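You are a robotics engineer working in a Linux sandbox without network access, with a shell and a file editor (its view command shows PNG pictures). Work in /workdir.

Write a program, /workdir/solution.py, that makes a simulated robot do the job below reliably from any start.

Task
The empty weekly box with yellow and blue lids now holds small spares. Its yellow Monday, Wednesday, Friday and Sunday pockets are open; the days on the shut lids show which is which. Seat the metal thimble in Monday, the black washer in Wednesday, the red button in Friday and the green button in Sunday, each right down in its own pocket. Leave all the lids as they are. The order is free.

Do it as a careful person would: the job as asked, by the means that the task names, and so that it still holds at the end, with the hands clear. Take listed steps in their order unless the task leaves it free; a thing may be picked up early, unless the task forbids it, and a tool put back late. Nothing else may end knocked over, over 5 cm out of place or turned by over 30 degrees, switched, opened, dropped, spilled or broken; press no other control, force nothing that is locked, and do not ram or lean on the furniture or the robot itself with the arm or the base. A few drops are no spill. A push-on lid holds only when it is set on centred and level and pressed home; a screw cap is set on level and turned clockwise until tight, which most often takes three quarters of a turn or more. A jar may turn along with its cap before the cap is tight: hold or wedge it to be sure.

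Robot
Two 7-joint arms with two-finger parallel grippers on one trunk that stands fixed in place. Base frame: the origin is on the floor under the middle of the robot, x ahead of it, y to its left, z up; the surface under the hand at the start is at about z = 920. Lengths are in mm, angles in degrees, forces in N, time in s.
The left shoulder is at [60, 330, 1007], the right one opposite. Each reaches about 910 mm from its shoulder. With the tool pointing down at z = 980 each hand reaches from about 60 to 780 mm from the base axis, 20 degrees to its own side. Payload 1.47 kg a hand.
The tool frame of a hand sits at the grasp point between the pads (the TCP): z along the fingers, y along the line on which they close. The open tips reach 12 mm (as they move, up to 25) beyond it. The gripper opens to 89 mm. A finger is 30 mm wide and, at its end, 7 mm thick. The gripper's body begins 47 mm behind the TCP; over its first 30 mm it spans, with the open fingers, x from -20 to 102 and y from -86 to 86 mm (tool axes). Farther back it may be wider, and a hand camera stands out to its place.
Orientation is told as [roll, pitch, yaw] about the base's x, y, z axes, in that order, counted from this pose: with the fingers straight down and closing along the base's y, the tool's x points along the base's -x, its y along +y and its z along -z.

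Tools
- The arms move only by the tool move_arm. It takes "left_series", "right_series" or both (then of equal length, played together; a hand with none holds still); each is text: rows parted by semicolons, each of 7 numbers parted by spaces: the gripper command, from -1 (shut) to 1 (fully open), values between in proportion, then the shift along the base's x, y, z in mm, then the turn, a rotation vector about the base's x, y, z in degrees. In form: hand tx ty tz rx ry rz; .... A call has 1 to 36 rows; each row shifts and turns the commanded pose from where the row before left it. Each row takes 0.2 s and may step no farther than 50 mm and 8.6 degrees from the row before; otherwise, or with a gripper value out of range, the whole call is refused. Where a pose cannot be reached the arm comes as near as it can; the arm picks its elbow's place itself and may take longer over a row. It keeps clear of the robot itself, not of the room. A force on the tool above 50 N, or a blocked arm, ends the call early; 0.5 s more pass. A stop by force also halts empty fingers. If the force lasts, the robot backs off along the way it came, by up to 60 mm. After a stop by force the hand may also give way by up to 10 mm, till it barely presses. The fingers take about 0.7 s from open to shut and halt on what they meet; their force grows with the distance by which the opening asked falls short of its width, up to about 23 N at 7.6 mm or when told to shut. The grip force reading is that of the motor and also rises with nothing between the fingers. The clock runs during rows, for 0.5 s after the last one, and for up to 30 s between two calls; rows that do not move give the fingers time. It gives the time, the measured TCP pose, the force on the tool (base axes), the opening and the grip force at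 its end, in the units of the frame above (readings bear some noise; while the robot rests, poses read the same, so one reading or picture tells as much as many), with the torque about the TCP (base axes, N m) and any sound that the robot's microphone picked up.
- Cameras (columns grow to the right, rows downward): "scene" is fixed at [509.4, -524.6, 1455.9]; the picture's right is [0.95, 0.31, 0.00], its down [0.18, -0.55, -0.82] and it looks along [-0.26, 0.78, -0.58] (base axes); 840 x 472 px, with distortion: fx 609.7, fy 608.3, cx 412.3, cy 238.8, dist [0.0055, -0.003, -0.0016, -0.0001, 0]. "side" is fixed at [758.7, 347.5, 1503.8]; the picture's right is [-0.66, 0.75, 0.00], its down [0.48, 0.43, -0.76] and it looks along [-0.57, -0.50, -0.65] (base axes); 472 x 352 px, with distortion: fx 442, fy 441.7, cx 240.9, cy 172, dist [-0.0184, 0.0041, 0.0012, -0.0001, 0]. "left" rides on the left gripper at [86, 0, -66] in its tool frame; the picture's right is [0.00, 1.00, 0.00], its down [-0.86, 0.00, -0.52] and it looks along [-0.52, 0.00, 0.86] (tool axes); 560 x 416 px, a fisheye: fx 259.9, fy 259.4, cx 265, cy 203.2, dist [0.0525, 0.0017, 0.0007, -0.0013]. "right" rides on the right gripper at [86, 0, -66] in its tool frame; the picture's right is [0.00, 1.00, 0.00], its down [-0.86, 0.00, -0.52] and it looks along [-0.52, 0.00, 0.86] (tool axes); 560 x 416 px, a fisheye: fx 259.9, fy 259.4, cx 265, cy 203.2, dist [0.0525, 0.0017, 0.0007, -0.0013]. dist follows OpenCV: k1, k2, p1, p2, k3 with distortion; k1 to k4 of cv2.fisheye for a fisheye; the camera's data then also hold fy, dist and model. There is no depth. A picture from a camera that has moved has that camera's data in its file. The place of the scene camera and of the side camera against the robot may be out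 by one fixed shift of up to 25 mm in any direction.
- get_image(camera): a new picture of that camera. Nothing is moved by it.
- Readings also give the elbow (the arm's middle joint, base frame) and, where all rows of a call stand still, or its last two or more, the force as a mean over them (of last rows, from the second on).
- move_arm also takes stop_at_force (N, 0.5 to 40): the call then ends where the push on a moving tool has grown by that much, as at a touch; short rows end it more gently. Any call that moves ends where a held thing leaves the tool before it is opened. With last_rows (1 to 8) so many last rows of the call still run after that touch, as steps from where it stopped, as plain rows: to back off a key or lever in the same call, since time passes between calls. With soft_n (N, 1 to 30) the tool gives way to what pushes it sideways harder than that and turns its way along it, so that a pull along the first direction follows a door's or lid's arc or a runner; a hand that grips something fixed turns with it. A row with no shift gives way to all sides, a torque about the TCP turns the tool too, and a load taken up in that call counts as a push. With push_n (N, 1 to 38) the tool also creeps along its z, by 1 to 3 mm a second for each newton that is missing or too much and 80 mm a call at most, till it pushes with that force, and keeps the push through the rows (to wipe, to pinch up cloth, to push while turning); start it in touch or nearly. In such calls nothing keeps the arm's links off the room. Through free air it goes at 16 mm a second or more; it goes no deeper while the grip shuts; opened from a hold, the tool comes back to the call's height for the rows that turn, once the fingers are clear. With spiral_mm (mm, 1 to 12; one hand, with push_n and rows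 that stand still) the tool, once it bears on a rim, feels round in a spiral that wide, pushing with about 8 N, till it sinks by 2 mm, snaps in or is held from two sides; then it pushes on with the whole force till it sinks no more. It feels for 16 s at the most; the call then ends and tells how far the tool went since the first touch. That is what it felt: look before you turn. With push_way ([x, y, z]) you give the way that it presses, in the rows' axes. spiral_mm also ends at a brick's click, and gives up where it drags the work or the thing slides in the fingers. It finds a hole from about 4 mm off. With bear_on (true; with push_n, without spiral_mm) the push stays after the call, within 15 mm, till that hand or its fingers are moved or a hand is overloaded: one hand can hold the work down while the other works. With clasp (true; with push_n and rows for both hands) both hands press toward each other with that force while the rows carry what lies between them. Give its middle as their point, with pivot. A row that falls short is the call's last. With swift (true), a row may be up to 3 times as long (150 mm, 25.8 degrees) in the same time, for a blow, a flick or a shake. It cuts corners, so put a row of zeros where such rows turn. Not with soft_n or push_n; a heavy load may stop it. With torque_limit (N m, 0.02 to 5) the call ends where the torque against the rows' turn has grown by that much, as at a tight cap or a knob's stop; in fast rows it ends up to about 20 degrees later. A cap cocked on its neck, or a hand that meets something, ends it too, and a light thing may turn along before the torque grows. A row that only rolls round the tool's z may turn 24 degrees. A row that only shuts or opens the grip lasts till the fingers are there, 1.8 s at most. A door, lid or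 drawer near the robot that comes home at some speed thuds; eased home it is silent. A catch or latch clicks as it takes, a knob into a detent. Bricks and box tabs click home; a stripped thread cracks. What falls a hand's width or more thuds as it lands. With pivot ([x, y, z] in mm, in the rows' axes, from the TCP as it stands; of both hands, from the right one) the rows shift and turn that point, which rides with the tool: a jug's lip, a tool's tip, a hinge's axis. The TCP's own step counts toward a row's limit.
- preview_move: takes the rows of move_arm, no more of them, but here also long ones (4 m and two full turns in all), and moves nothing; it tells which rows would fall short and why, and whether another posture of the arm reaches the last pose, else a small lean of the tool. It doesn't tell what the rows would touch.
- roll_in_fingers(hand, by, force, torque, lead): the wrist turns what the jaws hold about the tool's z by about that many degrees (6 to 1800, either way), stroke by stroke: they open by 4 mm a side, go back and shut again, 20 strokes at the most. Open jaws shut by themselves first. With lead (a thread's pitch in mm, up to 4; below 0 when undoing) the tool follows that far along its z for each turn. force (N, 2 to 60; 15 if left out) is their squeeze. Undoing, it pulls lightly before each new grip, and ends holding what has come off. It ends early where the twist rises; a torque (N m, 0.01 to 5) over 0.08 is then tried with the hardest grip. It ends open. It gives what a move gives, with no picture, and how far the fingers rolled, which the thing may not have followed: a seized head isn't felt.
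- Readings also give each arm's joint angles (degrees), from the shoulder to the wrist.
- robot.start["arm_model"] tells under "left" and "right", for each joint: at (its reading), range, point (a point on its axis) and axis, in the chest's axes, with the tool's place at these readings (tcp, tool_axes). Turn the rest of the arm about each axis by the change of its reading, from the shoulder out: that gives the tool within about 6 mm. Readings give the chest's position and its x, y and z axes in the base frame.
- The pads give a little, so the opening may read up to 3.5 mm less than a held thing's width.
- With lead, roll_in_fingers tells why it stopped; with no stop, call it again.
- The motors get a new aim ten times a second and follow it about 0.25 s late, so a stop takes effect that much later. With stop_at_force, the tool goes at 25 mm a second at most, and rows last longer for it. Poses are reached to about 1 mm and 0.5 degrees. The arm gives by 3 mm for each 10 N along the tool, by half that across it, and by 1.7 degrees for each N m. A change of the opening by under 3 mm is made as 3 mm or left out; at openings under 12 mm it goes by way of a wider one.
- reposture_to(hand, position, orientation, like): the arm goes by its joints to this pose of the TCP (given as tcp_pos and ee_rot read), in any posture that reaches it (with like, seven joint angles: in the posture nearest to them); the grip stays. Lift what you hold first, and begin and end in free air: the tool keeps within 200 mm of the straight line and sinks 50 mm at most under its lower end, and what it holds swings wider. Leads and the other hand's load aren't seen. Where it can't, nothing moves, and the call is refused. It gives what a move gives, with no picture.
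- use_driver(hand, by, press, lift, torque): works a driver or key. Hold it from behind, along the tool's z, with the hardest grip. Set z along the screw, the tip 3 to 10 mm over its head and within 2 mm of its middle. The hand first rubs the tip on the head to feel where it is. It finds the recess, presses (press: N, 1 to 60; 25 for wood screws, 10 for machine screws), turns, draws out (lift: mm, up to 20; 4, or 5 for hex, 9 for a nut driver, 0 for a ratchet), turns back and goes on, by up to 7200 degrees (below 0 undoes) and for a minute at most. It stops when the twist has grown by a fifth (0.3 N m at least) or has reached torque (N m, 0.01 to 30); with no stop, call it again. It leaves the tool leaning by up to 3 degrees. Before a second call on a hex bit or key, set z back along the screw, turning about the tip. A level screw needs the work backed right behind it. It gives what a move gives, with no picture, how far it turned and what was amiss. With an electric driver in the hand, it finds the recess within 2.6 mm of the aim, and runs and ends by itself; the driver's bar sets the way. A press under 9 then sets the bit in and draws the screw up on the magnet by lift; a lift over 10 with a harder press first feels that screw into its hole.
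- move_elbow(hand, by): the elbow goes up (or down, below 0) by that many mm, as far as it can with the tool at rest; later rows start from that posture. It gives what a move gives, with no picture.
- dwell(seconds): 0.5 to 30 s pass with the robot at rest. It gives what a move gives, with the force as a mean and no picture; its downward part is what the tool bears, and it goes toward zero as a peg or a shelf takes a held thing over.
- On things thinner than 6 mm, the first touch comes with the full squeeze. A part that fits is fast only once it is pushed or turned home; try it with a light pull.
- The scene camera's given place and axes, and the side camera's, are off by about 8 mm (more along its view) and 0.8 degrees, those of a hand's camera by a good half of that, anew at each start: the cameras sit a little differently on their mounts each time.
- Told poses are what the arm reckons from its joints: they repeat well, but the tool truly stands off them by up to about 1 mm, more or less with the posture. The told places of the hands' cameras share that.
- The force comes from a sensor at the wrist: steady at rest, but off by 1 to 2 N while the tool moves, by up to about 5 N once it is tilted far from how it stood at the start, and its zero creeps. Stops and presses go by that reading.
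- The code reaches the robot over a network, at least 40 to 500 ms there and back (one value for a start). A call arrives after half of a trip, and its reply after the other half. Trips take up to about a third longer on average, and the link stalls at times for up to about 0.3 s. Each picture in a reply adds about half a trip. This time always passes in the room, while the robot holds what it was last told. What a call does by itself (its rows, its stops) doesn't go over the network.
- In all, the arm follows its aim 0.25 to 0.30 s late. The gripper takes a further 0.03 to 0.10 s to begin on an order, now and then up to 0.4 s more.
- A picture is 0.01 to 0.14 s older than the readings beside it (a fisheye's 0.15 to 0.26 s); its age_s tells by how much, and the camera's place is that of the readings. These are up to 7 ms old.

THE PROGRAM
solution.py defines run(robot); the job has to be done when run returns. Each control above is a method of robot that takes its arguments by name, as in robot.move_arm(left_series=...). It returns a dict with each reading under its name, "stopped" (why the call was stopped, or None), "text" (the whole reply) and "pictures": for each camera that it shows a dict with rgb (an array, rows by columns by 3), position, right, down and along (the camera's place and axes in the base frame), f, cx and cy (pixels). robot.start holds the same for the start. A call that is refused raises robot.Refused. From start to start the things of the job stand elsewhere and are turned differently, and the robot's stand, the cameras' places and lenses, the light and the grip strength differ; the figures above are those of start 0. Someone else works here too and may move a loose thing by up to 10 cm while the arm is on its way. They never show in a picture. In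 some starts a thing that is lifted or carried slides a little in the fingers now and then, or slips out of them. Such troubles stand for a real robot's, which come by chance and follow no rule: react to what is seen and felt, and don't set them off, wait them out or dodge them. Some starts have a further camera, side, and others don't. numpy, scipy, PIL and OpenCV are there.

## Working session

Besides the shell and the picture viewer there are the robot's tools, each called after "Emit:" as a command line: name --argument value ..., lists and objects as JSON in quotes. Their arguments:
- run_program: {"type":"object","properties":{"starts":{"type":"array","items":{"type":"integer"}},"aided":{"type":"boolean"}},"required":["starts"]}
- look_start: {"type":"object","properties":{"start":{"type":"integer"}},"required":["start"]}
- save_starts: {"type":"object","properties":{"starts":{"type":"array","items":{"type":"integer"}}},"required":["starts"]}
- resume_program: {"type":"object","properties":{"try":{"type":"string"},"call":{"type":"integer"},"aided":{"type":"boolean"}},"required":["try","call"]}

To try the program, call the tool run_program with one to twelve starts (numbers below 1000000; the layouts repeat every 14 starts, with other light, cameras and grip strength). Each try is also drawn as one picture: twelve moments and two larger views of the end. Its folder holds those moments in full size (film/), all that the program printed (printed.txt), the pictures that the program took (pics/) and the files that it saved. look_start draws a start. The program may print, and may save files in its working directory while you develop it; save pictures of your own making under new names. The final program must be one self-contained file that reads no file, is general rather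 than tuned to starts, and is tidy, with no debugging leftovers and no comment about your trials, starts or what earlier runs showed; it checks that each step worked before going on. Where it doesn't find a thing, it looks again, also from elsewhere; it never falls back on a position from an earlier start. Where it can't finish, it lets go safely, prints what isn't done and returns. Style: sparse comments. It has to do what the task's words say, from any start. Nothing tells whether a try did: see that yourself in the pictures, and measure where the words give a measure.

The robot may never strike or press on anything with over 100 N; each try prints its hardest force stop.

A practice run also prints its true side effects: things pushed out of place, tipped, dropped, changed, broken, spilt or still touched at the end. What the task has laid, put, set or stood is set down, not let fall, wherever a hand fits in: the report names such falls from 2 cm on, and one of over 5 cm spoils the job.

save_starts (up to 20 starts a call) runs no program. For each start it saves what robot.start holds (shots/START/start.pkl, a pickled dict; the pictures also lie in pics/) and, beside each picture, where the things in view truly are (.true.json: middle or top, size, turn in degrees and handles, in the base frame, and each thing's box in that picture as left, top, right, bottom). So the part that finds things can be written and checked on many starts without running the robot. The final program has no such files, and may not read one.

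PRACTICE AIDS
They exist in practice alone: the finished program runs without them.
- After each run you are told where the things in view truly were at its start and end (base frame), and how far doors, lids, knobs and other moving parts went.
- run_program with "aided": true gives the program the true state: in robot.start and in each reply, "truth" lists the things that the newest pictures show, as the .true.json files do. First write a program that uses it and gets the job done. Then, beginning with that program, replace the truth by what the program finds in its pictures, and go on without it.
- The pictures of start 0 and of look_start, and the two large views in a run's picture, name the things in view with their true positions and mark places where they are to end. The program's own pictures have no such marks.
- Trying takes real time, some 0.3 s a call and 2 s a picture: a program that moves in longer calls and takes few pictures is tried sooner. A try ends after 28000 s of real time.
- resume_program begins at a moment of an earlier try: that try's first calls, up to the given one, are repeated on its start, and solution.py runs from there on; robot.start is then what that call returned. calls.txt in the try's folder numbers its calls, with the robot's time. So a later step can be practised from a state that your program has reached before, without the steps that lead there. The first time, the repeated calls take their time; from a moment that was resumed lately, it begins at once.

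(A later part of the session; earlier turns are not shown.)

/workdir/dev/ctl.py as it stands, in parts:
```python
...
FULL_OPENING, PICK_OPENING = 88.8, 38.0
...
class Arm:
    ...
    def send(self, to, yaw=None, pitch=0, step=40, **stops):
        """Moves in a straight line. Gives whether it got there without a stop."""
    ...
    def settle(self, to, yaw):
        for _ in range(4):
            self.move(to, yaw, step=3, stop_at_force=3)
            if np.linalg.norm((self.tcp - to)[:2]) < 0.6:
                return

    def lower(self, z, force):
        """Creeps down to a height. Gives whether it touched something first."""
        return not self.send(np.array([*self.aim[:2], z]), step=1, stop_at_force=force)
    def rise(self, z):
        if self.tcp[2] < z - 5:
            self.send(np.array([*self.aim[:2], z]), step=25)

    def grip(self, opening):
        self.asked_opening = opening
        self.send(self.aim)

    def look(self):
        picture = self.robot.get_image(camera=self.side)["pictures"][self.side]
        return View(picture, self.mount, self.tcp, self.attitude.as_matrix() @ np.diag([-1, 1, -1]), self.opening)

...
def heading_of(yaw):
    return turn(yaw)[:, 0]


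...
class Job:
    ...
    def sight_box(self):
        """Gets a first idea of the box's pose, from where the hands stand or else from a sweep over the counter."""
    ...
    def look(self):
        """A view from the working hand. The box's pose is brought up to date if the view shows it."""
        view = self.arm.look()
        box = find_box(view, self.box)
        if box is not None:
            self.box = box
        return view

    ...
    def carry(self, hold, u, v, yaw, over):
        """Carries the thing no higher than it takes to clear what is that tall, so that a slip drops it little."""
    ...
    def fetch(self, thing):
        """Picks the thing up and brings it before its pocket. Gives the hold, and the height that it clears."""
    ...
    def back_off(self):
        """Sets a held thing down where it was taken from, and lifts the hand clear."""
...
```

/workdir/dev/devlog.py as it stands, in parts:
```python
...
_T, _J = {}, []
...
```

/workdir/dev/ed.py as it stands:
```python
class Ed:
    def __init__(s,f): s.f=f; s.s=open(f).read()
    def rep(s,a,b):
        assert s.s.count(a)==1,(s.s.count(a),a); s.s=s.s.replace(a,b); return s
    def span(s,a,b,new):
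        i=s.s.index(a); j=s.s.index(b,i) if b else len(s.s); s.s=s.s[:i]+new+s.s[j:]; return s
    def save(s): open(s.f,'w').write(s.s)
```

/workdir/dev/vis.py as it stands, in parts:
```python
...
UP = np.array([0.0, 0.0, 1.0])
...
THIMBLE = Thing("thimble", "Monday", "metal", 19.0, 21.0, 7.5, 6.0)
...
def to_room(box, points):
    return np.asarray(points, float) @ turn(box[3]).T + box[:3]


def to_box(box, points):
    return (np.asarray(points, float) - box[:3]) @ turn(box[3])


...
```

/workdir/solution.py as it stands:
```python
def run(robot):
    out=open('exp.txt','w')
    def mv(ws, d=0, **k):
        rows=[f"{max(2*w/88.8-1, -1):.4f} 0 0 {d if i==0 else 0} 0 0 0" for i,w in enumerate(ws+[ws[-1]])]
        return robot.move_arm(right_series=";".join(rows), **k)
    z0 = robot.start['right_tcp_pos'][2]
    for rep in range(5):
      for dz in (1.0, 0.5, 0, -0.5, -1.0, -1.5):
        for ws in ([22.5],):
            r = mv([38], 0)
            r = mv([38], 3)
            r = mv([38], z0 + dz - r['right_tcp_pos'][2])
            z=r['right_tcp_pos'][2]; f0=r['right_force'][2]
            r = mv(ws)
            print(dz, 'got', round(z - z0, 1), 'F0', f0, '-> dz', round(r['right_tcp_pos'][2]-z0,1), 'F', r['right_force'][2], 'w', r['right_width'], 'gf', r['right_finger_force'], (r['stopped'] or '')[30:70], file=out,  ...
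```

View /tmp/a.png

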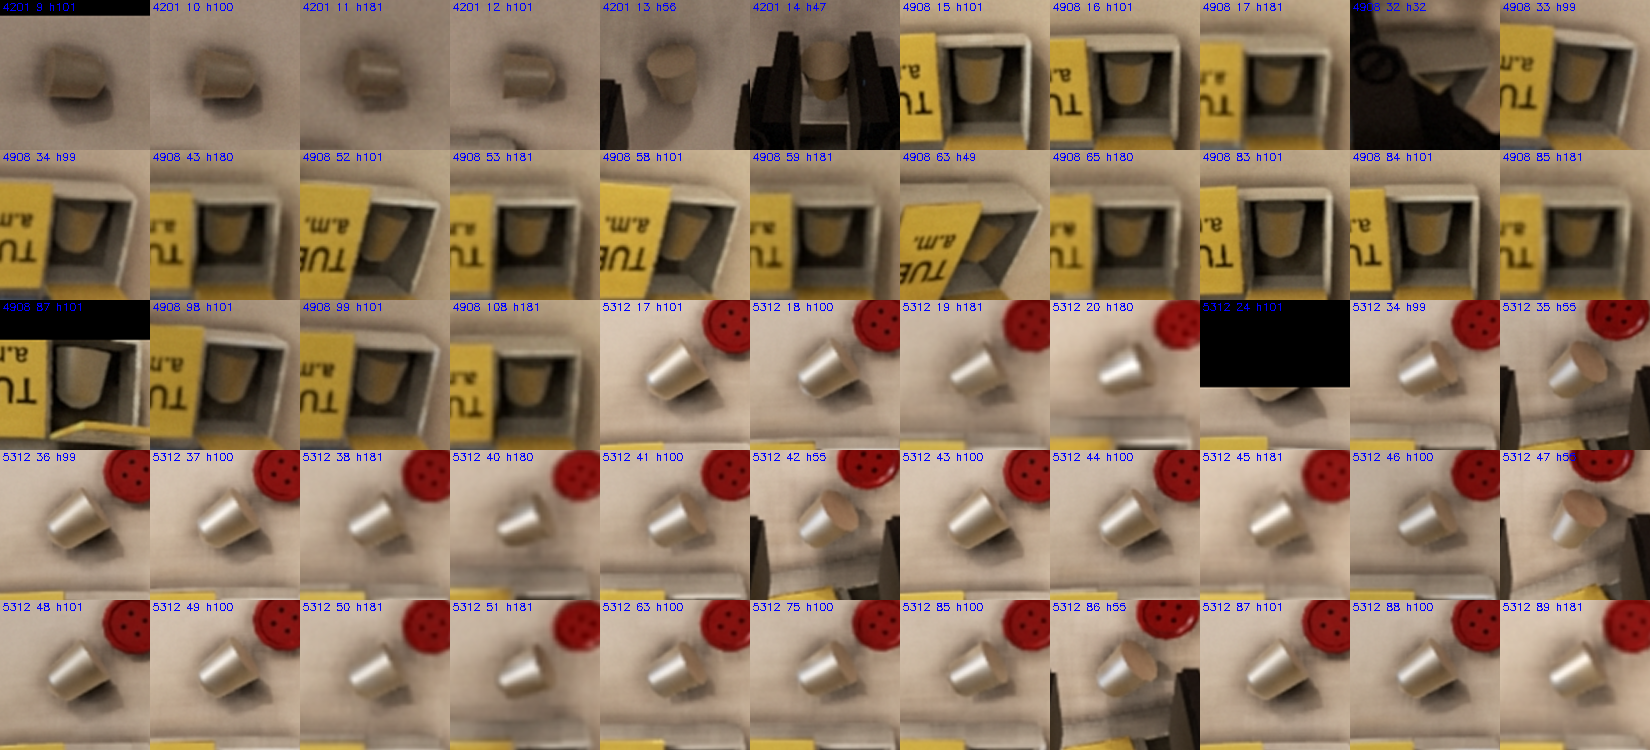

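```bash
cd /workdir/dev && cat > g_lie.py <<'E'


def _run(robot):
    import random
    job = Job(robot); job.sight_box()
    R = random.Random(int(job.arms[0].tcp[0] * 10))
    hold, over = job.fetch(THIMBLE); arm = job.arm
    job.carry(hold, -110, 130 * arm.outward if arm.side == 'left' else 60, 0, 4)
    arm.send(arm.aim - 10 * UP, step=3); arm.grip(38); arm.rise(1020)
    def where():
        for u, v in ((None, None), (-60, 60)):
            if u is not None: arm.send(to_room(job.box, [u, v, 180]), 0)
            arm.look()
            t = [t for t in _T['truth'] if t['name'] == 'thimble']
            if t: return np.array([*t[0]['centre'][:2], job.box[2]]), t[0]['tilt']
    p, tilt = where()
    for k in range(6):
        a = R.uniform(-40, 40) if p[0] < job.box[0] - 110 else R.choice((-1, 1)) * R.uniform(70, 110)
        if to_box(job.box, p)[0] > -75: a = math.copysign(90, a)
        if abs(a) > 60 and abs(to_box(job.box, p)[1] - 110) > 40: a = -math.copysign(a, to_box(job.box, p)[1] - 110)
        d = heading_of(a); yaw = a if abs(a) < 60 else a - math.copysign(90, a)
        back = 34 if abs(a) < 60 else 26
        arm.asked_opening = 0
        arm.send(p - back * d + 100 * UP, yaw); arm.send(p - back * d + (24.3 + (17 if tilt < 45 or tilt > 135 else 8)) * UP, yaw, step=8, stop_at_force=3)
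        arm.send(arm.aim + 24 * d, step=12); arm.asked_opening = 38; arm.rise(1020)
        robot.dwell(seconds=3)
        p, tilt = where()
        arm.asked_opening = FULL_OPENING
        arm.send(to_room(job.box, [-60, 60, 180]), 0); job.look()
        arm.asked_opening = 38
        arm.send(p + 100 * UP + [R.uniform(-5, 5), R.uniform(-5, 5), 0], 0); job.look()
        yaw = R.uniform(-30, 100) * arm.outward
        arm.send(p - 6 * heading_of(yaw) + 100 * UP, yaw); arm.look()
        if to_box(job.box, p)[0] < -70: arm.send(p - 6 * heading_of(yaw) + 55 * UP, yaw, step=10); arm.look()
        arm.rise(1020)
E
cat vis.py ctl.py devlog.py g_lie.py > ../solution.py
```

```text
(no output)
```

Emit:
run_program --starts '[4201,4302,4504,4908,5110,2002]' --aided true

```text
start 4201: the program ran to its end; ended at 192 s after 121 calls; force stops 0; side effects: none; picture: runs/021_start4201/film.png
truly, at the start (base frame, mm): thimble middle [425.0, 266.0, 930.0], turned 46.0 degrees; monday morning cell top [469.0, 146.0, 922.0], turned -90.0 degrees; tap washer middle [356.0, 12.0, 922.0], turned 59.0 degrees; wednesday morning cell top [469.0, 82.0, 922.0], turned -90.0 degrees; red coat button middle [342.0, 171.0, 922.0], turned 39.0 degrees; friday morning cell top [469.0, 18.0, 922.0], turned -90.0 degrees; green coat button middle [396.0, -31.0, 922.0], turned 47.0 degrees; sunday morning cell top [469.0, -46.0, 922.0], turned -90.0 degrees; sunday morning lid middle [485.0, -46.0, 960.0], turned to 85.0 degrees (shut 0.0, open 85.0); monday morning lid middle [485.0, 146.0, 960.0], turned to 85.0 degrees (shut 0.0, open 85.0); bottle cork middle [380.0, -170.0, 937.0], turned -90.0 degrees; friday morning lid middle [485.0, 18.0, 960.0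], turned to 85.0 degrees (shut 0.0, open 85.0); saturday morning lid middle [466.0, -14.0, 939.0], turned to -0.0 degrees (shut 0.0, open 85.0); tuesday morning lid middle [467.0, 114.0, 939.0], turned to -0.0 degrees (shut 0.0, open 85.0); sunday evening lid middle [513.0, -46.0, 939.0], turned to -0.0 degrees (shut 0.0, open 85.0); wednesday morning lid middle [485.0, 82.0, 960.0], turned to 85.0 degrees (shut 0.0, open 85.0)
truly, at the end (base frame, mm): thimble middle [386.0, 172.0, 930.0], turned 44.0 degrees; monday morning cell top [469.0, 146.0, 922.0], turned -90.0 degrees; tap washer middle [356.0, 12.0, 922.0], turned 59.0 degrees; wednesday morning cell top [469.0, 82.0, 922.0], turned -90.0 degrees; red coat button middle [342.0, 171.0, 922.0], turned 39.0 degrees; friday morning cell top [469.0, 18.0, 922.0], turned -90.0 degrees; green coat button middle [396.0, -31.0, 922.0], turned 47.0 degrees; sunday morning cell top [469.0, -46.0, 922.0], turned -90.0 degrees; monday morning lid middle [485.0, 146.0, 960.0], turned to 85.0 degrees (shut 0.0, open 85.0); tuesday morning lid middle [467.0, 114.0, 939.0], turned to -0.0 degrees (shut 0.0, open 85.0); wednesday morning lid middle [485.0, 82.0, 960.0], turned to 85.0 degrees (shut 0.0, open 85.0); monday evening lid middle [514.0, 146.0, 939.0], turned to -0.0 degrees (shut 0.0, open 85.0); tuesday evening lid middle [514.0, 114.0, 939.0], turned to -0.0 degrees (shut 0.0, open 85.0); thursday morning lid middle [467.0, 50.0, 939.0], turned to -0.0 degrees (shut 0.0, open 85.0); wednesday evening lid middle [514.0, 82.0, 939.0], turned to -0.0 degrees (shut 0.0, open 85.0); weekly pill box middle [490.0, 50.0, 929.0], turned -90.0 degrees
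truly, parts that move: sunday morning lid turns from 0 (shut) to 85 (open) degrees: 85 at the start, 85 to 85 on the way, 85 at the end; monday morning lid turns from 0 (shut) to 85 (open) degrees: 85 at the start, 85 to 85 on the way, 85 at the end; friday morning lid turns from 0 (shut) to 85 (open) degrees: 85 at the start, 85 to 85 on the way, 85 at the end; saturday morning lid turns from 0 (shut) to 85 (open) degrees: -0 at the start, -0 to -0 on the way, -0 at the end; tuesday morning lid turns from 0 (shut) to 85 (open) degrees: -0 at the start, -0 to -0 on the way, -0 at the end; sunday evening lid turns from 0 (shut) to 85 (open) degrees: -0 at the start, -0 to -0 on the way, -0 at the end; wednesday morning lid turns from 0 (shut) to 85 (open) degrees: 85 at the start, 85 to 85 on the way, 85 at the end; monday evening lid turns from 0 (shut) to 85 (open) degrees: -0 at the start, -0 to -0 on the way, -0 at the end

start 4302: the program ran to its end; ended at 164 s after 121 calls; force stops 0; side effects: none; picture: runs/021_start4302/film.png
truly, at the start (base frame, mm): thimble middle [434.0, 131.0, 930.0], turned -52.0 degrees; monday morning cell top [569.0, 46.0, 922.0], turned -90.0 degrees; tap washer middle [467.0, -32.0, 922.0], turned -148.0 degrees; wednesday morning cell top [569.0, -18.0, 922.0], turned -90.0 degrees; red coat button middle [431.0, 40.0, 922.0], turned -146.0 degrees; friday morning cell top [569.0, -82.0, 922.0], turned -90.0 degrees; green coat button middle [567.0, -195.0, 922.0], turned 115.0 degrees; sunday morning cell top [569.0, -146.0, 922.0], turned -90.0 degrees; bottle cork middle [480.0, -270.0, 937.0], turned -90.0 degrees; monday morning lid middle [585.0, 46.0, 960.0], turned to 85.0 degrees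 (shut 0.0, open 85.0); sunday morning lid middle [585.0, -146.0, 960.0], turned to 85.0 degrees (shut 0.0, open 85.0); tuesday morning lid middle [567.0, 14.0, 939.0], turned to -0.0 degrees (shut 0.0, open 85.0); saturday morning lid middle [566.0, -114.0, 939.0], turned to -0.0 degrees (shut 0.0, open 85.0); wednesday morning lid middle [585.0, -18.0, 960.0], turned to 85.0 degrees (shut 0.0, open 85.0); friday morning lid middle [585.0, -82.0, 960.0], turned to 85.0 degrees (shut 0.0, open 85.0); monday evening lid middle [614.0, 46.0, 939.0], turned to -0.0 degrees (shut 0.0, open 85.0)
truly, at the end (base frame, mm): thimble middle [478.0, 35.0, 930.0], turned -45.0 degrees; monday morning cell top [569.0, 46.0, 922.0], turned -90.0 degrees; tap washer middle [467.0, -32.0, 922.0], turned -148.0 degrees; wednesday morning cell top [569.0, -18.0, 922.0], turned -90.0 degrees; red coat button middle [431.0, 40.0, 922.0], turned -146.0 degrees; friday morning cell top [569.0, -82.0, 922.0], turned -90.0 degrees; green coat button middle [567.0, -195.0, 922.0], turned 115.0 degrees; sunday morning cell top [569.0, -146.0, 922.0], turned -90.0 degrees; tuesday morning lid middle [567.0, 14.0, 939.0], turned to -0.0 degrees (shut 0.0, open 85.0); monday morning lid middle [585.0, 46.0, 960.0], turned to 85.0 degrees (shut 0.0, open 85.0); wednesday morning lid middle [585.0, -18.0, 960.0], turned to 85.0 degrees (shut 0.0, open 85.0); thursday morning lid middle [566.0, -50.0, 939.0], turned to -0.0 degrees (shut 0.0, open 85.0); monday evening lid middle [614.0, 46.0, 939.0], turned to -0.0 degrees (shut 0.0, open 85.0); tuesday evening lid middle [614.0, 14.0, 939.0], turned to -0.0 degrees (shut 0.0, open 85.0); wednesday evening lid middle [613.0, -18.0, 939.0],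 turned to -0.0 degrees (shut 0.0, open 85.0); weekly pill box middle [590.0, -50.0, 929.0], turned -90.0 degrees
truly, parts that move: monday morning lid turns from 0 (shut) to 85 (open) degrees: 85 at the start, 85 to 85 on the way, 85 at the end; sunday morning lid turns from 0 (shut) to 85 (open) degrees: 85 at the start, 85 to 85 on the way, 85 at the end; tuesday morning lid turns from 0 (shut) to 85 (open) degrees: -0 at the start, -0 to -0 on the way, -0 at the end; saturday morning lid turns from 0 (shut) to 85 (open) degrees: -0 at the start, -0 to -0 on the way, -0 at the end; wednesday morning lid turns from 0 (shut) to 85 (open) degrees: 85 at the start, 85 to 85 on the way, 85 at the end; friday morning lid turns from 0 (shut) to 85 (open) degrees: 85 at the start, 85 to 85 on the way, 85 at the end; monday evening lid turns from 0 (shut) to 85 (open) degrees: -0 at the start, -0 to -0 on the way, -0 at the end; tuesday evening lid turns from 0 (shut) to 85 (open) degrees: -0 at the start, -0 to -0 on the way, -0 at the end

start 4504: the program crashed; ended at 31 s after 19 calls; force stops 0; side effects: none; picture: runs/021_start4504/film.png
truly, at the start (base frame, mm): thimble middle [510.0, 155.0, 930.0], turned 163.0 degrees; monday morning cell top [569.0, 146.0, 922.0], turned -90.0 degrees; tap washer middle [435.0, 8.0, 922.0], turned 55.0 degrees; wednesday morning cell top [569.0, 82.0, 922.0], turned -90.0 degrees; red coat button middle [428.0, 80.0, 922.0], turned -87.0 degrees; friday morning cell top [569.0, 18.0, 922.0], turned -90.0 degrees; green coat button middle [501.0, -13.0, 922.0], turned -79.0 degrees; sunday morning cell top [569.0, -46.0, 922.0], turned -90.0 degrees; bottle cork middle [480.0, -170.0, 937.0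], turned -90.0 degrees; sunday morning lid middle [585.0, -46.0, 960.0], turned to 85.0 degrees (shut 0.0, open 85.0); monday morning lid middle [585.0, 146.0, 960.0], turned to 85.0 degrees (shut 0.0, open 85.0); saturday morning lid middle [566.0, -14.0, 939.0], turned to -0.0 degrees (shut 0.0, open 85.0); tuesday morning lid middle [567.0, 114.0, 939.0], turned to -0.0 degrees (shut 0.0, open 85.0); friday morning lid middle [585.0, 18.0, 960.0], turned to 85.0 degrees (shut 0.0, open 85.0); wednesday morning lid middle [585.0, 82.0, 960.0], turned to 85.0 degrees (shut 0.0, open 85.0); sunday evening lid middle [613.0, -46.0, 939.0], turned to -0.0 degrees (shut 0.0, open 85.0)
truly, at the end (base frame, mm): thimble middle [431.0, 120.0, 930.0], turned 166.0 degrees; monday morning cell top [569.0, 146.0, 922.0], turned -90.0 degrees; tap washer middle [435.0, 8.0, 922.0], turned 55.0 degrees; wednesday morning cell top [569.0, 82.0, 922.0], turned -90.0 degrees; red coat button middle [428.0, 80.0, 922.0], turned -87.0 degrees; friday morning cell top [569.0, 18.0, 922.0], turned -90.0 degrees; green coat button middle [501.0, -13.0, 922.0], turned -79.0 degrees; sunday morning cell top [569.0, -46.0, 922.0], turned -90.0 degrees; tuesday morning lid middle [567.0, 114.0, 939.0], turned to -0.0 degrees (shut 0.0, open 85.0); monday morning lid middle [585.0, 146.0, 960.0], turned to 85.0 degrees (shut 0.0, open 85.0); wednesday morning lid middle [585.0, 82.0, 960.0], turned to 85.0 degrees (shut 0.0, open 85.0); monday evening lid middle [614.0, 146.0, 939.0], turned to -0.0 degrees (shut 0.0, open 85.0); tuesday evening lid middle [614.0, 114.0, 939.0], turned to -0.0 degrees (shut 0.0, open 85.0); thursday morning lid middle [567.0, 50.0, 939.0], turned to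 -0.0 degrees (shut 0.0, open 85.0); wednesday evening lid middle [614.0, 82.0, 939.0], turned to -0.0 degrees (shut 0.0, open 85.0); weekly pill box middle [590.0, 50.0, 929.0], turned -90.0 degrees
truly, parts that move: sunday morning lid turns from 0 (shut) to 85 (open) degrees: 85 at the start, 85 to 85 on the way, 85 at the end; monday morning lid turns from 0 (shut) to 85 (open) degrees: 85 at the start, 85 to 85 on the way, 85 at the end; saturday morning lid turns from 0 (shut) to 85 (open) degrees: -0 at the start, -0 to -0 on the way, -0 at the end; tuesday morning lid turns from 0 (shut) to 85 (open) degrees: -0 at the start, -0 to -0 on the way, -0 at the end; friday morning lid turns from 0 (shut) to 85 (open) degrees: 85 at the start, 85 to 85 on the way, 85 at the end; wednesday morning lid turns from 0 (shut) to 85 (open) degrees: 85 at the start, 85 to 85 on the way, 85 at the end; sunday evening lid turns from 0 (shut) to 85 (open) degrees: -0 at the start, -0 to -0 on the way, -0 at the end; thursday morning lid turns from 0 (shut) to 85 (open) degrees: -0 at the start, -0 to -0 on the way, -0 at the end
Traceback (most recent call last):
  File "solution.py", line 926, in run
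    try: _run(_Spy(robot))
         ~~~~^^^^^^^^^^^^^
  File "solution.py", line 934, in _run
    hold, over = job.fetch(THIMBLE); arm = job.arm
                 ~~~~~~~~~^^^^^^^^^
  File "solution.py", line 795, in fetch
    spot = self.approach(thing, spot, yaw, ahead)
  File "solution.py", line 751, in approach
    require(seen is not None and np.linalg.norm(seen.point - spot.point) < 7, "it is no longer where it was seen")
    ~~~~~~~^^^^^^^^^^^^^^^^^^^^^^^^^^^^^^^^^^^^^^^^^^^^^^^^^^^^^^^^^^^^^^^^^^^^^^^^^^^^^^^^^^^^^^^^^^^^^^^^^^^^^^^
  File "solution.py", line 486, in require
    raise Setback(otherwise)
<run_path>.Setback: it is no longer where it was seen

start 4908: the program ran to its end; ended at 207 s after 121 calls; force stops 0; side effects: none; picture: runs/021_start4908/film.png
truly, at the start (base frame, mm): thimble middle [380.0, 230.0, 930.0], turned -4.0 degrees; monday morning cell top [469.0, 96.0, 922.0], turned -90.0 degrees; tap washer middle [330.0, -44.0, 922.0], turned -168.0 degrees; wednesday morning cell top [469.0, 32.0, 922.0], turned -90.0 degrees; red coat button middle [335.0, 48.0, 922.0], turned 39.0 degrees; friday morning cell top [469.0, -32.0, 922.0], turned -90.0 degrees; green coat button middle [415.0, -105.0, 922.0], turned -117.0 degrees; sunday morning cell top [469.0, -96.0, 922.0], turned -90.0 degrees; sunday morning lid middle [485.0, -96.0, 960.0], turned to 85.0 degrees (shut 0.0, open 85.0); friday morning lid middle [485.0, -32.0, 960.0], turned to 85.0 degrees (shut 0.0, open 85.0); saturday morning lid middle [466.0, -64.0, 939.0], turned to -0.0 degrees (shut 0.0, open 85.0); bottle cork middle [380.0, -220.0, 937.0], turned -90.0 degrees; thursday morning lid middle [467.0, 0.0, 939.0], turned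 to -0.0 degrees (shut 0.0, open 85.0); sunday evening lid middle [513.0, -96.0, 939.0], turned to -0.0 degrees (shut 0.0, open 85.0); wednesday morning lid middle [485.0, 32.0, 960.0], turned to 85.0 degrees (shut 0.0, open 85.0); saturday evening lid middle [513.0, -64.0, 939.0], turned to -0.0 degrees (shut 0.0, open 85.0)
truly, at the end (base frame, mm): thimble middle [379.0, 103.0, 930.0], turned -5.0 degrees; monday morning cell top [469.0, 96.0, 922.0], turned -90.0 degrees; tap washer middle [330.0, -44.0, 922.0], turned -168.0 degrees; wednesday morning cell top [469.0, 32.0, 922.0], turned -90.0 degrees; red coat button middle [335.0, 48.0, 922.0], turned 39.0 degrees; friday morning cell top [469.0, -32.0, 922.0], turned -90.0 degrees; green coat button middle [415.0, -105.0, 922.0], turned -117.0 degrees; sunday morning cell top [469.0, -96.0, 922.0], turned -90.0 degrees; monday morning lid middle [485.0, 96.0, 960.0], turned to 85.0 degrees (shut 0.0, open 85.0); tuesday morning lid middle [467.0, 64.0, 939.0], turned to -0.0 degrees (shut 0.0, open 85.0); wednesday morning lid middle [485.0, 32.0, 960.0], turned to 85.0 degrees (shut 0.0, open 85.0); thursday morning lid middle [467.0, 0.0, 939.0], turned to -0.0 degrees (shut 0.0, open 85.0); monday evening lid middle [514.0, 96.0, 939.0], turned to -0.0 degrees (shut 0.0, open 85.0); tuesday evening lid middle [514.0, 64.0, 939.0], turned to -0.0 degrees (shut 0.0, open 85.0); wednesday evening lid middle [514.0, 32.0, 939.0], turned to -0.0 degrees (shut 0.0, open 85.0); weekly pill box middle [490.0, 0.0, 929.0], turned -90.0 degrees
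truly, parts that move: sunday morning lid turns from 0 (shut) to 85 (open) degrees: 85 at the start, 85 to 85 on the way, 85 at the end; friday morning lid turns from 0 (shut) to 85 (open) degrees: 85 at the start, 85 to 85 on the way, 85 at the end; saturday morning lid turns from 0 (shut) to 85 (open) degrees: -0 at the start, -0 to -0 on the way, -0 at the end; thursday morning lid turns from 0 (shut) to 85 (open) degrees: -0 at the start, -0 to -0 on the way, -0 at the end; sunday evening lid turns from 0 (shut) to 85 (open) degrees: -0 at the start, -0 to -0 on the way, -0 at the end; wednesday morning lid turns from 0 (shut) to 85 (open) degrees: 85 at the start, 85 to 85 on the way, 85 at the end; saturday evening lid turns from 0 (shut) to 85 (open) degrees: -0 at the start, -0 to -0 on the way, -0 at the end; monday morning lid turns from 0 (shut) to 85 (open) degrees: 85 at the start, 85 to 85 on the way, 85 at the end

start 5110: the program ran to its end; ended at 177 s after 121 calls; force stops 0; side effects: none; picture: runs/021_start5110/film.png
truly, at the start (base frame, mm): thimble middle [462.0, 157.0, 930.0], turned 177.0 degrees; monday morning cell top [469.0, 96.0, 922.0], turned -90.0 degrees; tap washer middle [376.0, -70.0, 922.0], turned -59.0 degrees; wednesday morning cell top [469.0, 32.0, 922.0], turned -90.0 degrees; red coat button middle [371.0, 14.0, 922.0], turned -44.0 degrees; friday morning cell top [469.0, -32.0, 922.0], turned -90.0 degrees; green coat button middle [358.0, -125.0, 922.0], turned -71.0 degrees; sunday morning cell top [469.0, -96.0, 922.0], turned -90.0 degrees; bottle cork middle [380.0, -220.0, 937.0], turned -90.0 degrees; monday morning lid middle [485.0, 96.0, 960.0], turned to 85.0 degrees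 (shut 0.0, open 85.0); sunday morning lid middle [485.0, -96.0, 960.0], turned to 85.0 degrees (shut 0.0, open 85.0); tuesday morning lid middle [467.0, 64.0, 939.0], turned to -0.0 degrees (shut 0.0, open 85.0); saturday morning lid middle [466.0, -64.0, 939.0], turned to -0.0 degrees (shut 0.0, open 85.0); friday morning lid middle [485.0, -32.0, 960.0], turned to 85.0 degrees (shut 0.0, open 85.0); wednesday morning lid middle [485.0, 32.0, 960.0], turned to 85.0 degrees (shut 0.0, open 85.0); monday evening lid middle [514.0, 96.0, 939.0], turned to -0.0 degrees (shut 0.0, open 85.0)
truly, at the end (base frame, mm): thimble middle [389.0, 132.0, 930.0], turned 169.0 degrees; monday morning cell top [469.0, 96.0, 922.0], turned -90.0 degrees; tap washer middle [376.0, -70.0, 922.0], turned -59.0 degrees; wednesday morning cell top [469.0, 32.0, 922.0], turned -90.0 degrees; red coat button middle [371.0, 14.0, 922.0], turned -44.0 degrees; friday morning cell top [469.0, -32.0, 922.0], turned -90.0 degrees; green coat button middle [358.0, -125.0, 922.0], turned -71.0 degrees; sunday morning cell top [469.0, -96.0, 922.0], turned -90.0 degrees; monday morning lid middle [485.0, 96.0, 960.0], turned to 85.0 degrees (shut 0.0, open 85.0); tuesday morning lid middle [467.0, 64.0, 939.0], turned to -0.0 degrees (shut 0.0, open 85.0); wednesday morning lid middle [485.0, 32.0, 960.0], turned to 85.0 degrees (shut 0.0, open 85.0); monday evening lid middle [514.0, 96.0, 939.0], turned to -0.0 degrees (shut 0.0, open 85.0); tuesday evening lid middle [514.0, 64.0, 939.0], turned to -0.0 degrees (shut 0.0, open 85.0); thursday morning lid middle [467.0, 0.0, 939.0], turned to -0.0 degrees (shut 0.0, open 85.0); wednesday evening lid middle [514.0, 32.0, 939.0], turned to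 -0.0 degrees (shut 0.0, open 85.0); weekly pill box middle [490.0, 0.0, 929.0], turned -90.0 degrees
truly, parts that move: monday morning lid turns from 0 (shut) to 85 (open) degrees: 85 at the start, 85 to 85 on the way, 85 at the end; sunday morning lid turns from 0 (shut) to 85 (open) degrees: 85 at the start, 85 to 85 on the way, 85 at the end; tuesday morning lid turns from 0 (shut) to 85 (open) degrees: -0 at the start, -0 to -0 on the way, -0 at the end; saturday morning lid turns from 0 (shut) to 85 (open) degrees: -0 at the start, -0 to -0 on the way, -0 at the end; friday morning lid turns from 0 (shut) to 85 (open) degrees: 85 at the start, 85 to 85 on the way, 85 at the end; wednesday morning lid turns from 0 (shut) to 85 (open) degrees: 85 at the start, 85 to 85 on the way, 85 at the end; monday evening lid turns from 0 (shut) to 85 (open) degrees: -0 at the start, -0 to -0 on the way, -0 at the end; tuesday evening lid turns from 0 (shut) to 85 (open) degrees: -0 at the start, -0 to -0 on the way, -0 at the end

start 2002: the program crashed; ended at 41 s after 26 calls; force stops 0; side effects: none; picture: runs/021_start2002/film.png
truly, at the start (base frame, mm): thimble middle [462.0, 157.0, 930.0], turned 177.0 degrees; monday morning cell top [469.0, 96.0, 922.0], turned -90.0 degrees; tap washer middle [376.0, -70.0, 922.0], turned -59.0 degrees; wednesday morning cell top [469.0, 32.0, 922.0], turned -90.0 degrees; red coat button middle [371.0, 14.0, 922.0], turned -44.0 degrees; friday morning cell top [469.0, -32.0, 922.0], turned -90.0 degrees; green coat button middle [358.0, -125.0, 922.0], turned -71.0 degrees; sunday morning cell top [469.0, -96.0, 922.0], turned -90.0 degrees; sunday morning lid middle [485.0, -96.0, 960.0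], turned to 85.0 degrees (shut 0.0, open 85.0); bottle cork middle [380.0, -220.0, 937.0], turned -90.0 degrees; monday morning lid middle [485.0, 96.0, 960.0], turned to 85.0 degrees (shut 0.0, open 85.0); friday morning lid middle [485.0, -32.0, 960.0], turned to 85.0 degrees (shut 0.0, open 85.0); saturday morning lid middle [466.0, -64.0, 939.0], turned to -0.0 degrees (shut 0.0, open 85.0); wednesday morning lid middle [485.0, 32.0, 960.0], turned to 85.0 degrees (shut 0.0, open 85.0); tuesday morning lid middle [467.0, 64.0, 939.0], turned to -0.0 degrees (shut 0.0, open 85.0); sunday evening lid middle [513.0, -96.0, 939.0], turned to -0.0 degrees (shut 0.0, open 85.0)
truly, at the end (base frame, mm): thimble middle [407.0, 92.0, 930.0], turned 172.0 degrees; monday morning cell top [469.0, 96.0, 922.0], turned -90.0 degrees; tap washer middle [376.0, -70.0, 922.0], turned -59.0 degrees; wednesday morning cell top [469.0, 32.0, 922.0], turned -90.0 degrees; red coat button middle [371.0, 14.0, 922.0], turned -44.0 degrees; friday morning cell top [469.0, -32.0, 922.0], turned -90.0 degrees; green coat button middle [358.0, -125.0, 922.0], turned -71.0 degrees; sunday morning cell top [469.0, -96.0, 922.0], turned -90.0 degrees; tuesday morning lid middle [467.0, 64.0, 939.0], turned to -0.0 degrees (shut 0.0, open 85.0); monday morning lid middle [485.0, 96.0, 960.0], turned to 85.0 degrees (shut 0.0, open 85.0); wednesday morning lid middle [485.0, 32.0, 960.0], turned to 85.0 degrees (shut 0.0, open 85.0); monday evening lid middle [514.0, 96.0, 939.0], turned to -0.0 degrees (shut 0.0, open 85.0); tuesday evening lid middle [514.0, 64.0, 939.0], turned to -0.0 degrees (shut 0.0, open 85.0); thursday morning lid middle [467.0, 0.0, 939.0], turned to -0.0 degrees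 (shut 0.0, open 85.0); wednesday evening lid middle [514.0, 32.0, 939.0], turned to -0.0 degrees (shut 0.0, open 85.0); weekly pill box middle [490.0, 0.0, 929.0], turned -90.0 degrees
truly, parts that move: sunday morning lid turns from 0 (shut) to 85 (open) degrees: 85 at the start, 85 to 85 on the way, 85 at the end; monday morning lid turns from 0 (shut) to 85 (open) degrees: 85 at the start, 85 to 85 on the way, 85 at the end; friday morning lid turns from 0 (shut) to 85 (open) degrees: 85 at the start, 85 to 85 on the way, 85 at the end; saturday morning lid turns from 0 (shut) to 85 (open) degrees: -0 at the start, -0 to -0 on the way, -0 at the end; wednesday morning lid turns from 0 (shut) to 85 (open) degrees: 85 at the start, 85 to 85 on the way, 85 at the end; tuesday morning lid turns from 0 (shut) to 85 (open) degrees: -0 at the start, -0 to -0 on the way, -0 at the end; sunday evening lid turns from 0 (shut) to 85 (open) degrees: -0 at the start, -0 to -0 on the way, -0 at the end; monday evening lid turns from 0 (shut) to 85 (open) degrees: -0 at the start, -0 to -0 on the way, -0 at the end
Traceback (most recent call last):
  File "solution.py", line 926, in run
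    try: _run(_Spy(robot))
         ~~~~^^^^^^^^^^^^^
  File "solution.py", line 934, in _run
    hold, over = job.fetch(THIMBLE); arm = job.arm
                 ~~~~~~~~~^^^^^^^^^
  File "solution.py", line 801, in fetch
    self.carry(hold, *stop, over)
    ~~~~~~~~~~^^^^^^^^^^^^^^^^^^^
  File "solution.py", line 783, in carry
    require(arm.holds(), "it slipped out of the fingers")
    ~~~~~~~^^^^^^^^^^^^^^^^^^^^^^^^^^^^^^^^^^^^^^^^^^^^^^
  File "solution.py", line 486, in require
    raise Setback(otherwise)
<run_path>.Setback: it slipped out of the fingers
```

```bash
cd /workdir/dev && python3 - <<'E'
from ed import Ed
e=Ed('g_lie.py')
e.span("    hold, over = job.fetch","    def where",'''    for _ in range(4):
        try:
            hold, over = job.fetch(THIMBLE); arm = job.arm
            job.carry(hold, -100, 150, 0, 4); break
        except Setback: job.back_off()
    arm.send(arm.aim + 20 * UP, 0, 58); arm.send(arm.aim - 26 * UP, 0, 58, step=4, stop_at_force=2); arm.grip(38); arm.send(arm.aim + 70 * UP, 0)
''')
e.rep("for k in range(6):","for k in range(7):")
e.rep("arm.send(arm.aim + 24 * d, step=12)","arm.send(arm.aim + 17 * d, step=3)")
e.save()
E
cat vis.py ctl.py devlog.py g_lie.py > ../solution.py
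```

```text
(no output)
```

Emit:
run_program --starts '[4302,4908,5110,4504]' --aided true

```text
start 4302: the program ran to its end; ended at 193 s after 137 calls; force stops 0; side effects: none; picture: runs/022_start4302/film.png
truly, at the start (base frame, mm): thimble middle [434.0, 131.0, 930.0], turned -52.0 degrees; monday morning cell top [569.0, 46.0, 922.0], turned -90.0 degrees; tap washer middle [467.0, -32.0, 922.0], turned -148.0 degrees; wednesday morning cell top [569.0, -18.0, 922.0], turned -90.0 degrees; red coat button middle [431.0, 40.0, 922.0], turned -146.0 degrees; friday morning cell top [569.0, -82.0, 922.0], turned -90.0 degrees; green coat button middle [567.0, -195.0, 922.0], turned 115.0 degrees; sunday morning cell top [569.0, -146.0, 922.0], turned -90.0 degrees; bottle cork middle [480.0, -270.0, 937.0], turned -90.0 degrees; monday morning lid middle [585.0, 46.0, 960.0], turned to 85.0 degrees (shut 0.0, open 85.0); sunday morning lid middle [585.0, -146.0, 960.0], turned to 85.0 degrees (shut 0.0, open 85.0); tuesday morning lid middle [567.0, 14.0, 939.0], turned to -0.0 degrees (shut 0.0, open 85.0); saturday morning lid middle [566.0, -114.0, 939.0], turned to -0.0 degrees (shut 0.0, open 85.0); wednesday morning lid middle [585.0, -18.0, 960.0], turned to 85.0 degrees (shut 0.0, open 85.0); friday morning lid middle [585.0, -82.0, 960.0], turned to 85.0 degrees (shut 0.0, open 85.0); monday evening lid middle [614.0, 46.0, 939.0], turned to -0.0 degrees (shut 0.0, open 85.0)
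truly, at the end (base frame, mm): thimble middle [515.0, 29.0, 928.0], turned 34.0 degrees; monday morning cell top [569.0, 46.0, 922.0], turned -90.0 degrees; tap washer middle [467.0, -32.0, 922.0], turned -148.0 degrees; wednesday morning cell top [569.0, -18.0, 922.0], turned -90.0 degrees; red coat button middle [431.0, 40.0, 922.0], turned -146.0 degrees; friday morning cell top [569.0, -82.0, 922.0], turned -90.0 degrees; green coat button middle [567.0, -195.0, 922.0], turned 115.0 degrees; sunday morning cell top [569.0, -146.0, 922.0], turned -90.0 degrees; monday morning lid middle [585.0, 46.0, 960.0], turned to 85.0 degrees (shut 0.0, open 85.0); tuesday morning lid middle [567.0, 14.0, 939.0], turned to -0.0 degrees (shut 0.0, open 85.0); wednesday morning lid middle [585.0, -18.0, 960.0], turned to 85.0 degrees (shut 0.0, open 85.0); thursday morning lid middle [566.0, -50.0, 939.0], turned to -0.0 degrees (shut 0.0, open 85.0); tuesday evening lid middle [614.0, 14.0, 939.0], turned to -0.0 degrees (shut 0.0, open 85.0); monday evening lid middle [614.0, 46.0, 939.0], turned to -0.0 degrees (shut 0.0, open 85.0); wednesday evening lid middle [613.0, -18.0, 939.0], turned to -0.0 degrees (shut 0.0, open 85.0); friday morning lid middle [585.0, -82.0, 960.0], turned to 85.0 degrees (shut 0.0, open 85.0)
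truly, parts that move: monday morning lid turns from 0 (shut) to 85 (open) degrees: 85 at the start, 85 to 85 on the way, 85 at the end; sunday morning lid turns from 0 (shut) to 85 (open) degrees: 85 at the start, 85 to 85 on the way, 85 at the end; tuesday morning lid turns from 0 (shut) to 85 (open) degrees: -0 at the start, -0 to -0 on the way, -0 at the end; saturday morning lid turns from 0 (shut) to 85 (open) degrees: -0 at the start, -0 to -0 on the way, -0 at the end; wednesday morning lid turns from 0 (shut) to 85 (open) degrees: 85 at the start, 85 to 85 on the way, 85 at the end; friday morning lid turns from 0 (shut) to 85 (open) degrees: 85 at the start, 85 to 85 on the way, 85 at the end; monday evening lid turns from 0 (shut) to 85 (open) degrees: -0 at the start, -0 to -0 on the way, -0 at the end; tuesday evening lid turns from 0 (shut) to 85 (open) degrees: -0 at the start, -0 to -0 on the way, -0 at the end

start 4908: the program ran to its end; ended at 230 s after 125 calls; force stops 0; side effects: none; picture: runs/022_start4908/film.png
truly, at the start (base frame, mm): thimble middle [380.0, 230.0, 930.0], turned -4.0 degrees; monday morning cell top [469.0, 96.0, 922.0], turned -90.0 degrees; tap washer middle [330.0, -44.0, 922.0], turned -168.0 degrees; wednesday morning cell top [469.0, 32.0, 922.0], turned -90.0 degrees; red coat button middle [335.0, 48.0, 922.0], turned 39.0 degrees; friday morning cell top [469.0, -32.0, 922.0], turned -90.0 degrees; green coat button middle [415.0, -105.0, 922.0], turned -117.0 degrees; sunday morning cell top [469.0, -96.0, 922.0], turned -90.0 degrees; sunday morning lid middle [485.0, -96.0, 960.0], turned to 85.0 degrees (shut 0.0, open 85.0); friday morning lid middle [485.0, -32.0, 960.0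], turned to 85.0 degrees (shut 0.0, open 85.0); saturday morning lid middle [466.0, -64.0, 939.0], turned to -0.0 degrees (shut 0.0, open 85.0); bottle cork middle [380.0, -220.0, 937.0], turned -90.0 degrees; thursday morning lid middle [467.0, 0.0, 939.0], turned to -0.0 degrees (shut 0.0, open 85.0); sunday evening lid middle [513.0, -96.0, 939.0], turned to -0.0 degrees (shut 0.0, open 85.0); wednesday morning lid middle [485.0, 32.0, 960.0], turned to 85.0 degrees (shut 0.0, open 85.0); saturday evening lid middle [513.0, -64.0, 939.0], turned to -0.0 degrees (shut 0.0, open 85.0)
truly, at the end (base frame, mm): thimble middle [428.0, 145.0, 928.0], turned -173.0 degrees; monday morning cell top [469.0, 96.0, 922.0], turned -90.0 degrees; tap washer middle [330.0, -44.0, 922.0], turned -168.0 degrees; wednesday morning cell top [469.0, 32.0, 922.0], turned -90.0 degrees; red coat button middle [335.0, 48.0, 922.0], turned 39.0 degrees; friday morning cell top [469.0, -32.0, 922.0], turned -90.0 degrees; green coat button middle [415.0, -105.0, 922.0], turned -117.0 degrees; sunday morning cell top [469.0, -96.0, 922.0], turned -90.0 degrees; monday morning lid middle [485.0, 96.0, 960.0], turned to 85.0 degrees (shut 0.0, open 85.0); tuesday morning lid middle [467.0, 64.0, 939.0], turned to -0.0 degrees (shut 0.0, open 85.0); monday evening lid middle [514.0, 96.0, 939.0], turned to -0.0 degrees (shut 0.0, open 85.0); wednesday morning lid middle [485.0, 32.0, 960.0], turned to 85.0 degrees (shut 0.0, open 85.0); tuesday evening lid middle [514.0, 64.0, 939.0], turned to -0.0 degrees (shut 0.0, open 85.0); wednesday evening lid middle [514.0, 32.0, 939.0], turned to -0.0 degrees (shut 0.0, open 85.0); thursday morning lid middle [467.0, 0.0, 939.0], turned to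 -0.0 degrees (shut 0.0, open 85.0); weekly pill box middle [490.0, 0.0, 929.0], turned -90.0 degrees
truly, parts that move: sunday morning lid turns from 0 (shut) to 85 (open) degrees: 85 at the start, 85 to 85 on the way, 85 at the end; friday morning lid turns from 0 (shut) to 85 (open) degrees: 85 at the start, 85 to 85 on the way, 85 at the end; saturday morning lid turns from 0 (shut) to 85 (open) degrees: -0 at the start, -0 to -0 on the way, -0 at the end; thursday morning lid turns from 0 (shut) to 85 (open) degrees: -0 at the start, -0 to -0 on the way, -0 at the end; sunday evening lid turns from 0 (shut) to 85 (open) degrees: -0 at the start, -0 to -0 on the way, -0 at the end; wednesday morning lid turns from 0 (shut) to 85 (open) degrees: 85 at the start, 85 to 85 on the way, 85 at the end; saturday evening lid turns from 0 (shut) to 85 (open) degrees: -0 at the start, -0 to -0 on the way, -0 at the end; monday morning lid turns from 0 (shut) to 85 (open) degrees: 85 at the start, 85 to 85 on the way, 85 at the end

start 5110: the program ran to its end; ended at 213 s after 137 calls; force stops 0; side effects: none; picture: runs/022_start5110/film.png
truly, at the start (base frame, mm): thimble middle [462.0, 157.0, 930.0], turned 177.0 degrees; monday morning cell top [469.0, 96.0, 922.0], turned -90.0 degrees; tap washer middle [376.0, -70.0, 922.0], turned -59.0 degrees; wednesday morning cell top [469.0, 32.0, 922.0], turned -90.0 degrees; red coat button middle [371.0, 14.0, 922.0], turned -44.0 degrees; friday morning cell top [469.0, -32.0, 922.0], turned -90.0 degrees; green coat button middle [358.0, -125.0, 922.0], turned -71.0 degrees; sunday morning cell top [469.0, -96.0, 922.0], turned -90.0 degrees; bottle cork middle [380.0, -220.0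, 937.0], turned -90.0 degrees; monday morning lid middle [485.0, 96.0, 960.0], turned to 85.0 degrees (shut 0.0, open 85.0); sunday morning lid middle [485.0, -96.0, 960.0], turned to 85.0 degrees (shut 0.0, open 85.0); tuesday morning lid middle [467.0, 64.0, 939.0], turned to -0.0 degrees (shut 0.0, open 85.0); saturday morning lid middle [466.0, -64.0, 939.0], turned to -0.0 degrees (shut 0.0, open 85.0); friday morning lid middle [485.0, -32.0, 960.0], turned to 85.0 degrees (shut 0.0, open 85.0); wednesday morning lid middle [485.0, 32.0, 960.0], turned to 85.0 degrees (shut 0.0, open 85.0); monday evening lid middle [514.0, 96.0, 939.0], turned to -0.0 degrees (shut 0.0, open 85.0)
truly, at the end (base frame, mm): thimble middle [389.0, 174.0, 928.0], turned 68.0 degrees; monday morning cell top [469.0, 96.0, 922.0], turned -90.0 degrees; tap washer middle [376.0, -70.0, 922.0], turned -59.0 degrees; wednesday morning cell top [469.0, 32.0, 922.0], turned -90.0 degrees; red coat button middle [371.0, 14.0, 922.0], turned -44.0 degrees; friday morning cell top [469.0, -32.0, 922.0], turned -90.0 degrees; green coat button middle [358.0, -125.0, 922.0], turned -71.0 degrees; sunday morning cell top [469.0, -96.0, 922.0], turned -90.0 degrees; monday morning lid middle [485.0, 96.0, 960.0], turned to 85.0 degrees (shut 0.0, open 85.0); tuesday morning lid middle [467.0, 64.0, 939.0], turned to -0.0 degrees (shut 0.0, open 85.0); monday evening lid middle [514.0, 96.0, 939.0], turned to -0.0 degrees (shut 0.0, open 85.0); wednesday morning lid middle [485.0, 32.0, 960.0], turned to 85.0 degrees (shut 0.0, open 85.0); tuesday evening lid middle [514.0, 64.0, 939.0], turned to -0.0 degrees (shut 0.0, open 85.0); wednesday evening lid middle [514.0, 32.0, 939.0], turned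 to -0.0 degrees (shut 0.0, open 85.0); thursday morning lid middle [467.0, 0.0, 939.0], turned to -0.0 degrees (shut 0.0, open 85.0); weekly pill box middle [490.0, 0.0, 929.0], turned -90.0 degrees
truly, parts that move: monday morning lid turns from 0 (shut) to 85 (open) degrees: 85 at the start, 85 to 85 on the way, 85 at the end; sunday morning lid turns from 0 (shut) to 85 (open) degrees: 85 at the start, 85 to 85 on the way, 85 at the end; tuesday morning lid turns from 0 (shut) to 85 (open) degrees: -0 at the start, -0 to -0 on the way, -0 at the end; saturday morning lid turns from 0 (shut) to 85 (open) degrees: -0 at the start, -0 to -0 on the way, -0 at the end; friday morning lid turns from 0 (shut) to 85 (open) degrees: 85 at the start, 85 to 85 on the way, 85 at the end; wednesday morning lid turns from 0 (shut) to 85 (open) degrees: 85 at the start, 85 to 85 on the way, 85 at the end; monday evening lid turns from 0 (shut) to 85 (open) degrees: -0 at the start, -0 to -0 on the way, -0 at the end; tuesday evening lid turns from 0 (shut) to 85 (open) degrees: -0 at the start, -0 to -0 on the way, -0 at the end

start 4504: the program ran to its end; ended at 246 s after 127 calls; force stops 0; side effects: none; picture: runs/022_start4504/film.png
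truly, at the start (base frame, mm): thimble middle [510.0, 155.0, 930.0], turned 163.0 degrees; monday morning cell top [569.0, 146.0, 922.0], turned -90.0 degrees; tap washer middle [435.0, 8.0, 922.0], turned 55.0 degrees; wednesday morning cell top [569.0, 82.0, 922.0], turned -90.0 degrees; red coat button middle [428.0, 80.0, 922.0], turned -87.0 degrees; friday morning cell top [569.0, 18.0, 922.0], turned -90.0 degrees; green coat button middle [501.0, -13.0, 922.0], turned -79.0 degrees; sunday morning cell top [569.0, -46.0, 922.0], turned -90.0 degrees; bottle cork middle [480.0, -170.0, 937.0], turned -90.0 degrees; sunday morning lid middle [585.0, -46.0, 960.0], turned to 85.0 degrees (shut 0.0, open 85.0); monday morning lid middle [585.0, 146.0, 960.0], turned to 85.0 degrees (shut 0.0, open 85.0); saturday morning lid middle [566.0, -14.0, 939.0], turned to -0.0 degrees (shut 0.0, open 85.0); tuesday morning lid middle [567.0, 114.0, 939.0], turned to -0.0 degrees (shut 0.0, open 85.0); friday morning lid middle [585.0, 18.0, 960.0], turned to 85.0 degrees (shut 0.0, open 85.0); wednesday morning lid middle [585.0, 82.0, 960.0], turned to 85.0 degrees (shut 0.0, open 85.0); sunday evening lid middle [613.0, -46.0, 939.0], turned to -0.0 degrees (shut 0.0, open 85.0)
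truly, at the end (base frame, mm): thimble middle [524.0, 215.0, 928.0], turned 39.0 degrees; monday morning cell top [569.0, 146.0, 922.0], turned -90.0 degrees; tap washer middle [435.0, 8.0, 922.0], turned 55.0 degrees; wednesday morning cell top [569.0, 82.0, 922.0], turned -90.0 degrees; red coat button middle [428.0, 80.0, 922.0], turned -87.0 degrees; friday morning cell top [569.0, 18.0, 922.0], turned -90.0 degrees; green coat button middle [501.0, -13.0, 922.0], turned -79.0 degrees; sunday morning cell top [569.0, -46.0, 922.0], turned -90.0 degrees; monday morning lid middle [585.0, 146.0, 960.0], turned to 85.0 degrees (shut 0.0, open 85.0); tuesday morning lid middle [567.0, 114.0, 939.0], turned to -0.0 degrees (shut 0.0, open 85.0); monday evening lid middle [614.0, 146.0, 939.0], turned to -0.0 degrees (shut 0.0, open 85.0); wednesday morning lid middle [585.0, 82.0, 960.0], turned to 85.0 degrees (shut 0.0, open 85.0); tuesday evening lid middle [614.0, 114.0, 939.0], turned to -0.0 degrees (shut 0.0, open 85.0); wednesday evening lid middle [614.0, 82.0, 939.0], turned to -0.0 degrees (shut 0.0, open 85.0); thursday morning lid middle [567.0, 50.0, 939.0], turned to -0.0 degrees (shut 0.0, open 85.0); weekly pill box middle [590.0, 50.0, 929.0], turned -90.0 degrees
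truly, parts that move: sunday morning lid turns from 0 (shut) to 85 (open) degrees: 85 at the start, 85 to 85 on the way, 85 at the end; monday morning lid turns from 0 (shut) to 85 (open) degrees: 85 at the start, 85 to 85 on the way, 85 at the end; saturday morning lid turns from 0 (shut) to 85 (open) degrees: -0 at the start, -0 to -0 on the way, -0 at the end; tuesday morning lid turns from 0 (shut) to 85 (open) degrees: -0 at the start, -0 to -0 on the way, -0 at the end; friday morning lid turns from 0 (shut) to 85 (open) degrees: 85 at the start, 85 to 85 on the way, 85 at the end; wednesday morning lid turns from 0 (shut) to 85 (open) degrees: 85 at the start, 85 to 85 on the way, 85 at the end; sunday evening lid turns from 0 (shut) to 85 (open) degrees: -0 at the start, -0 to -0 on the way, -0 at the end; thursday morning lid turns from 0 (shut) to 85 (open) degrees: -0 at the start, -0 to -0 on the way, -0 at the end
```

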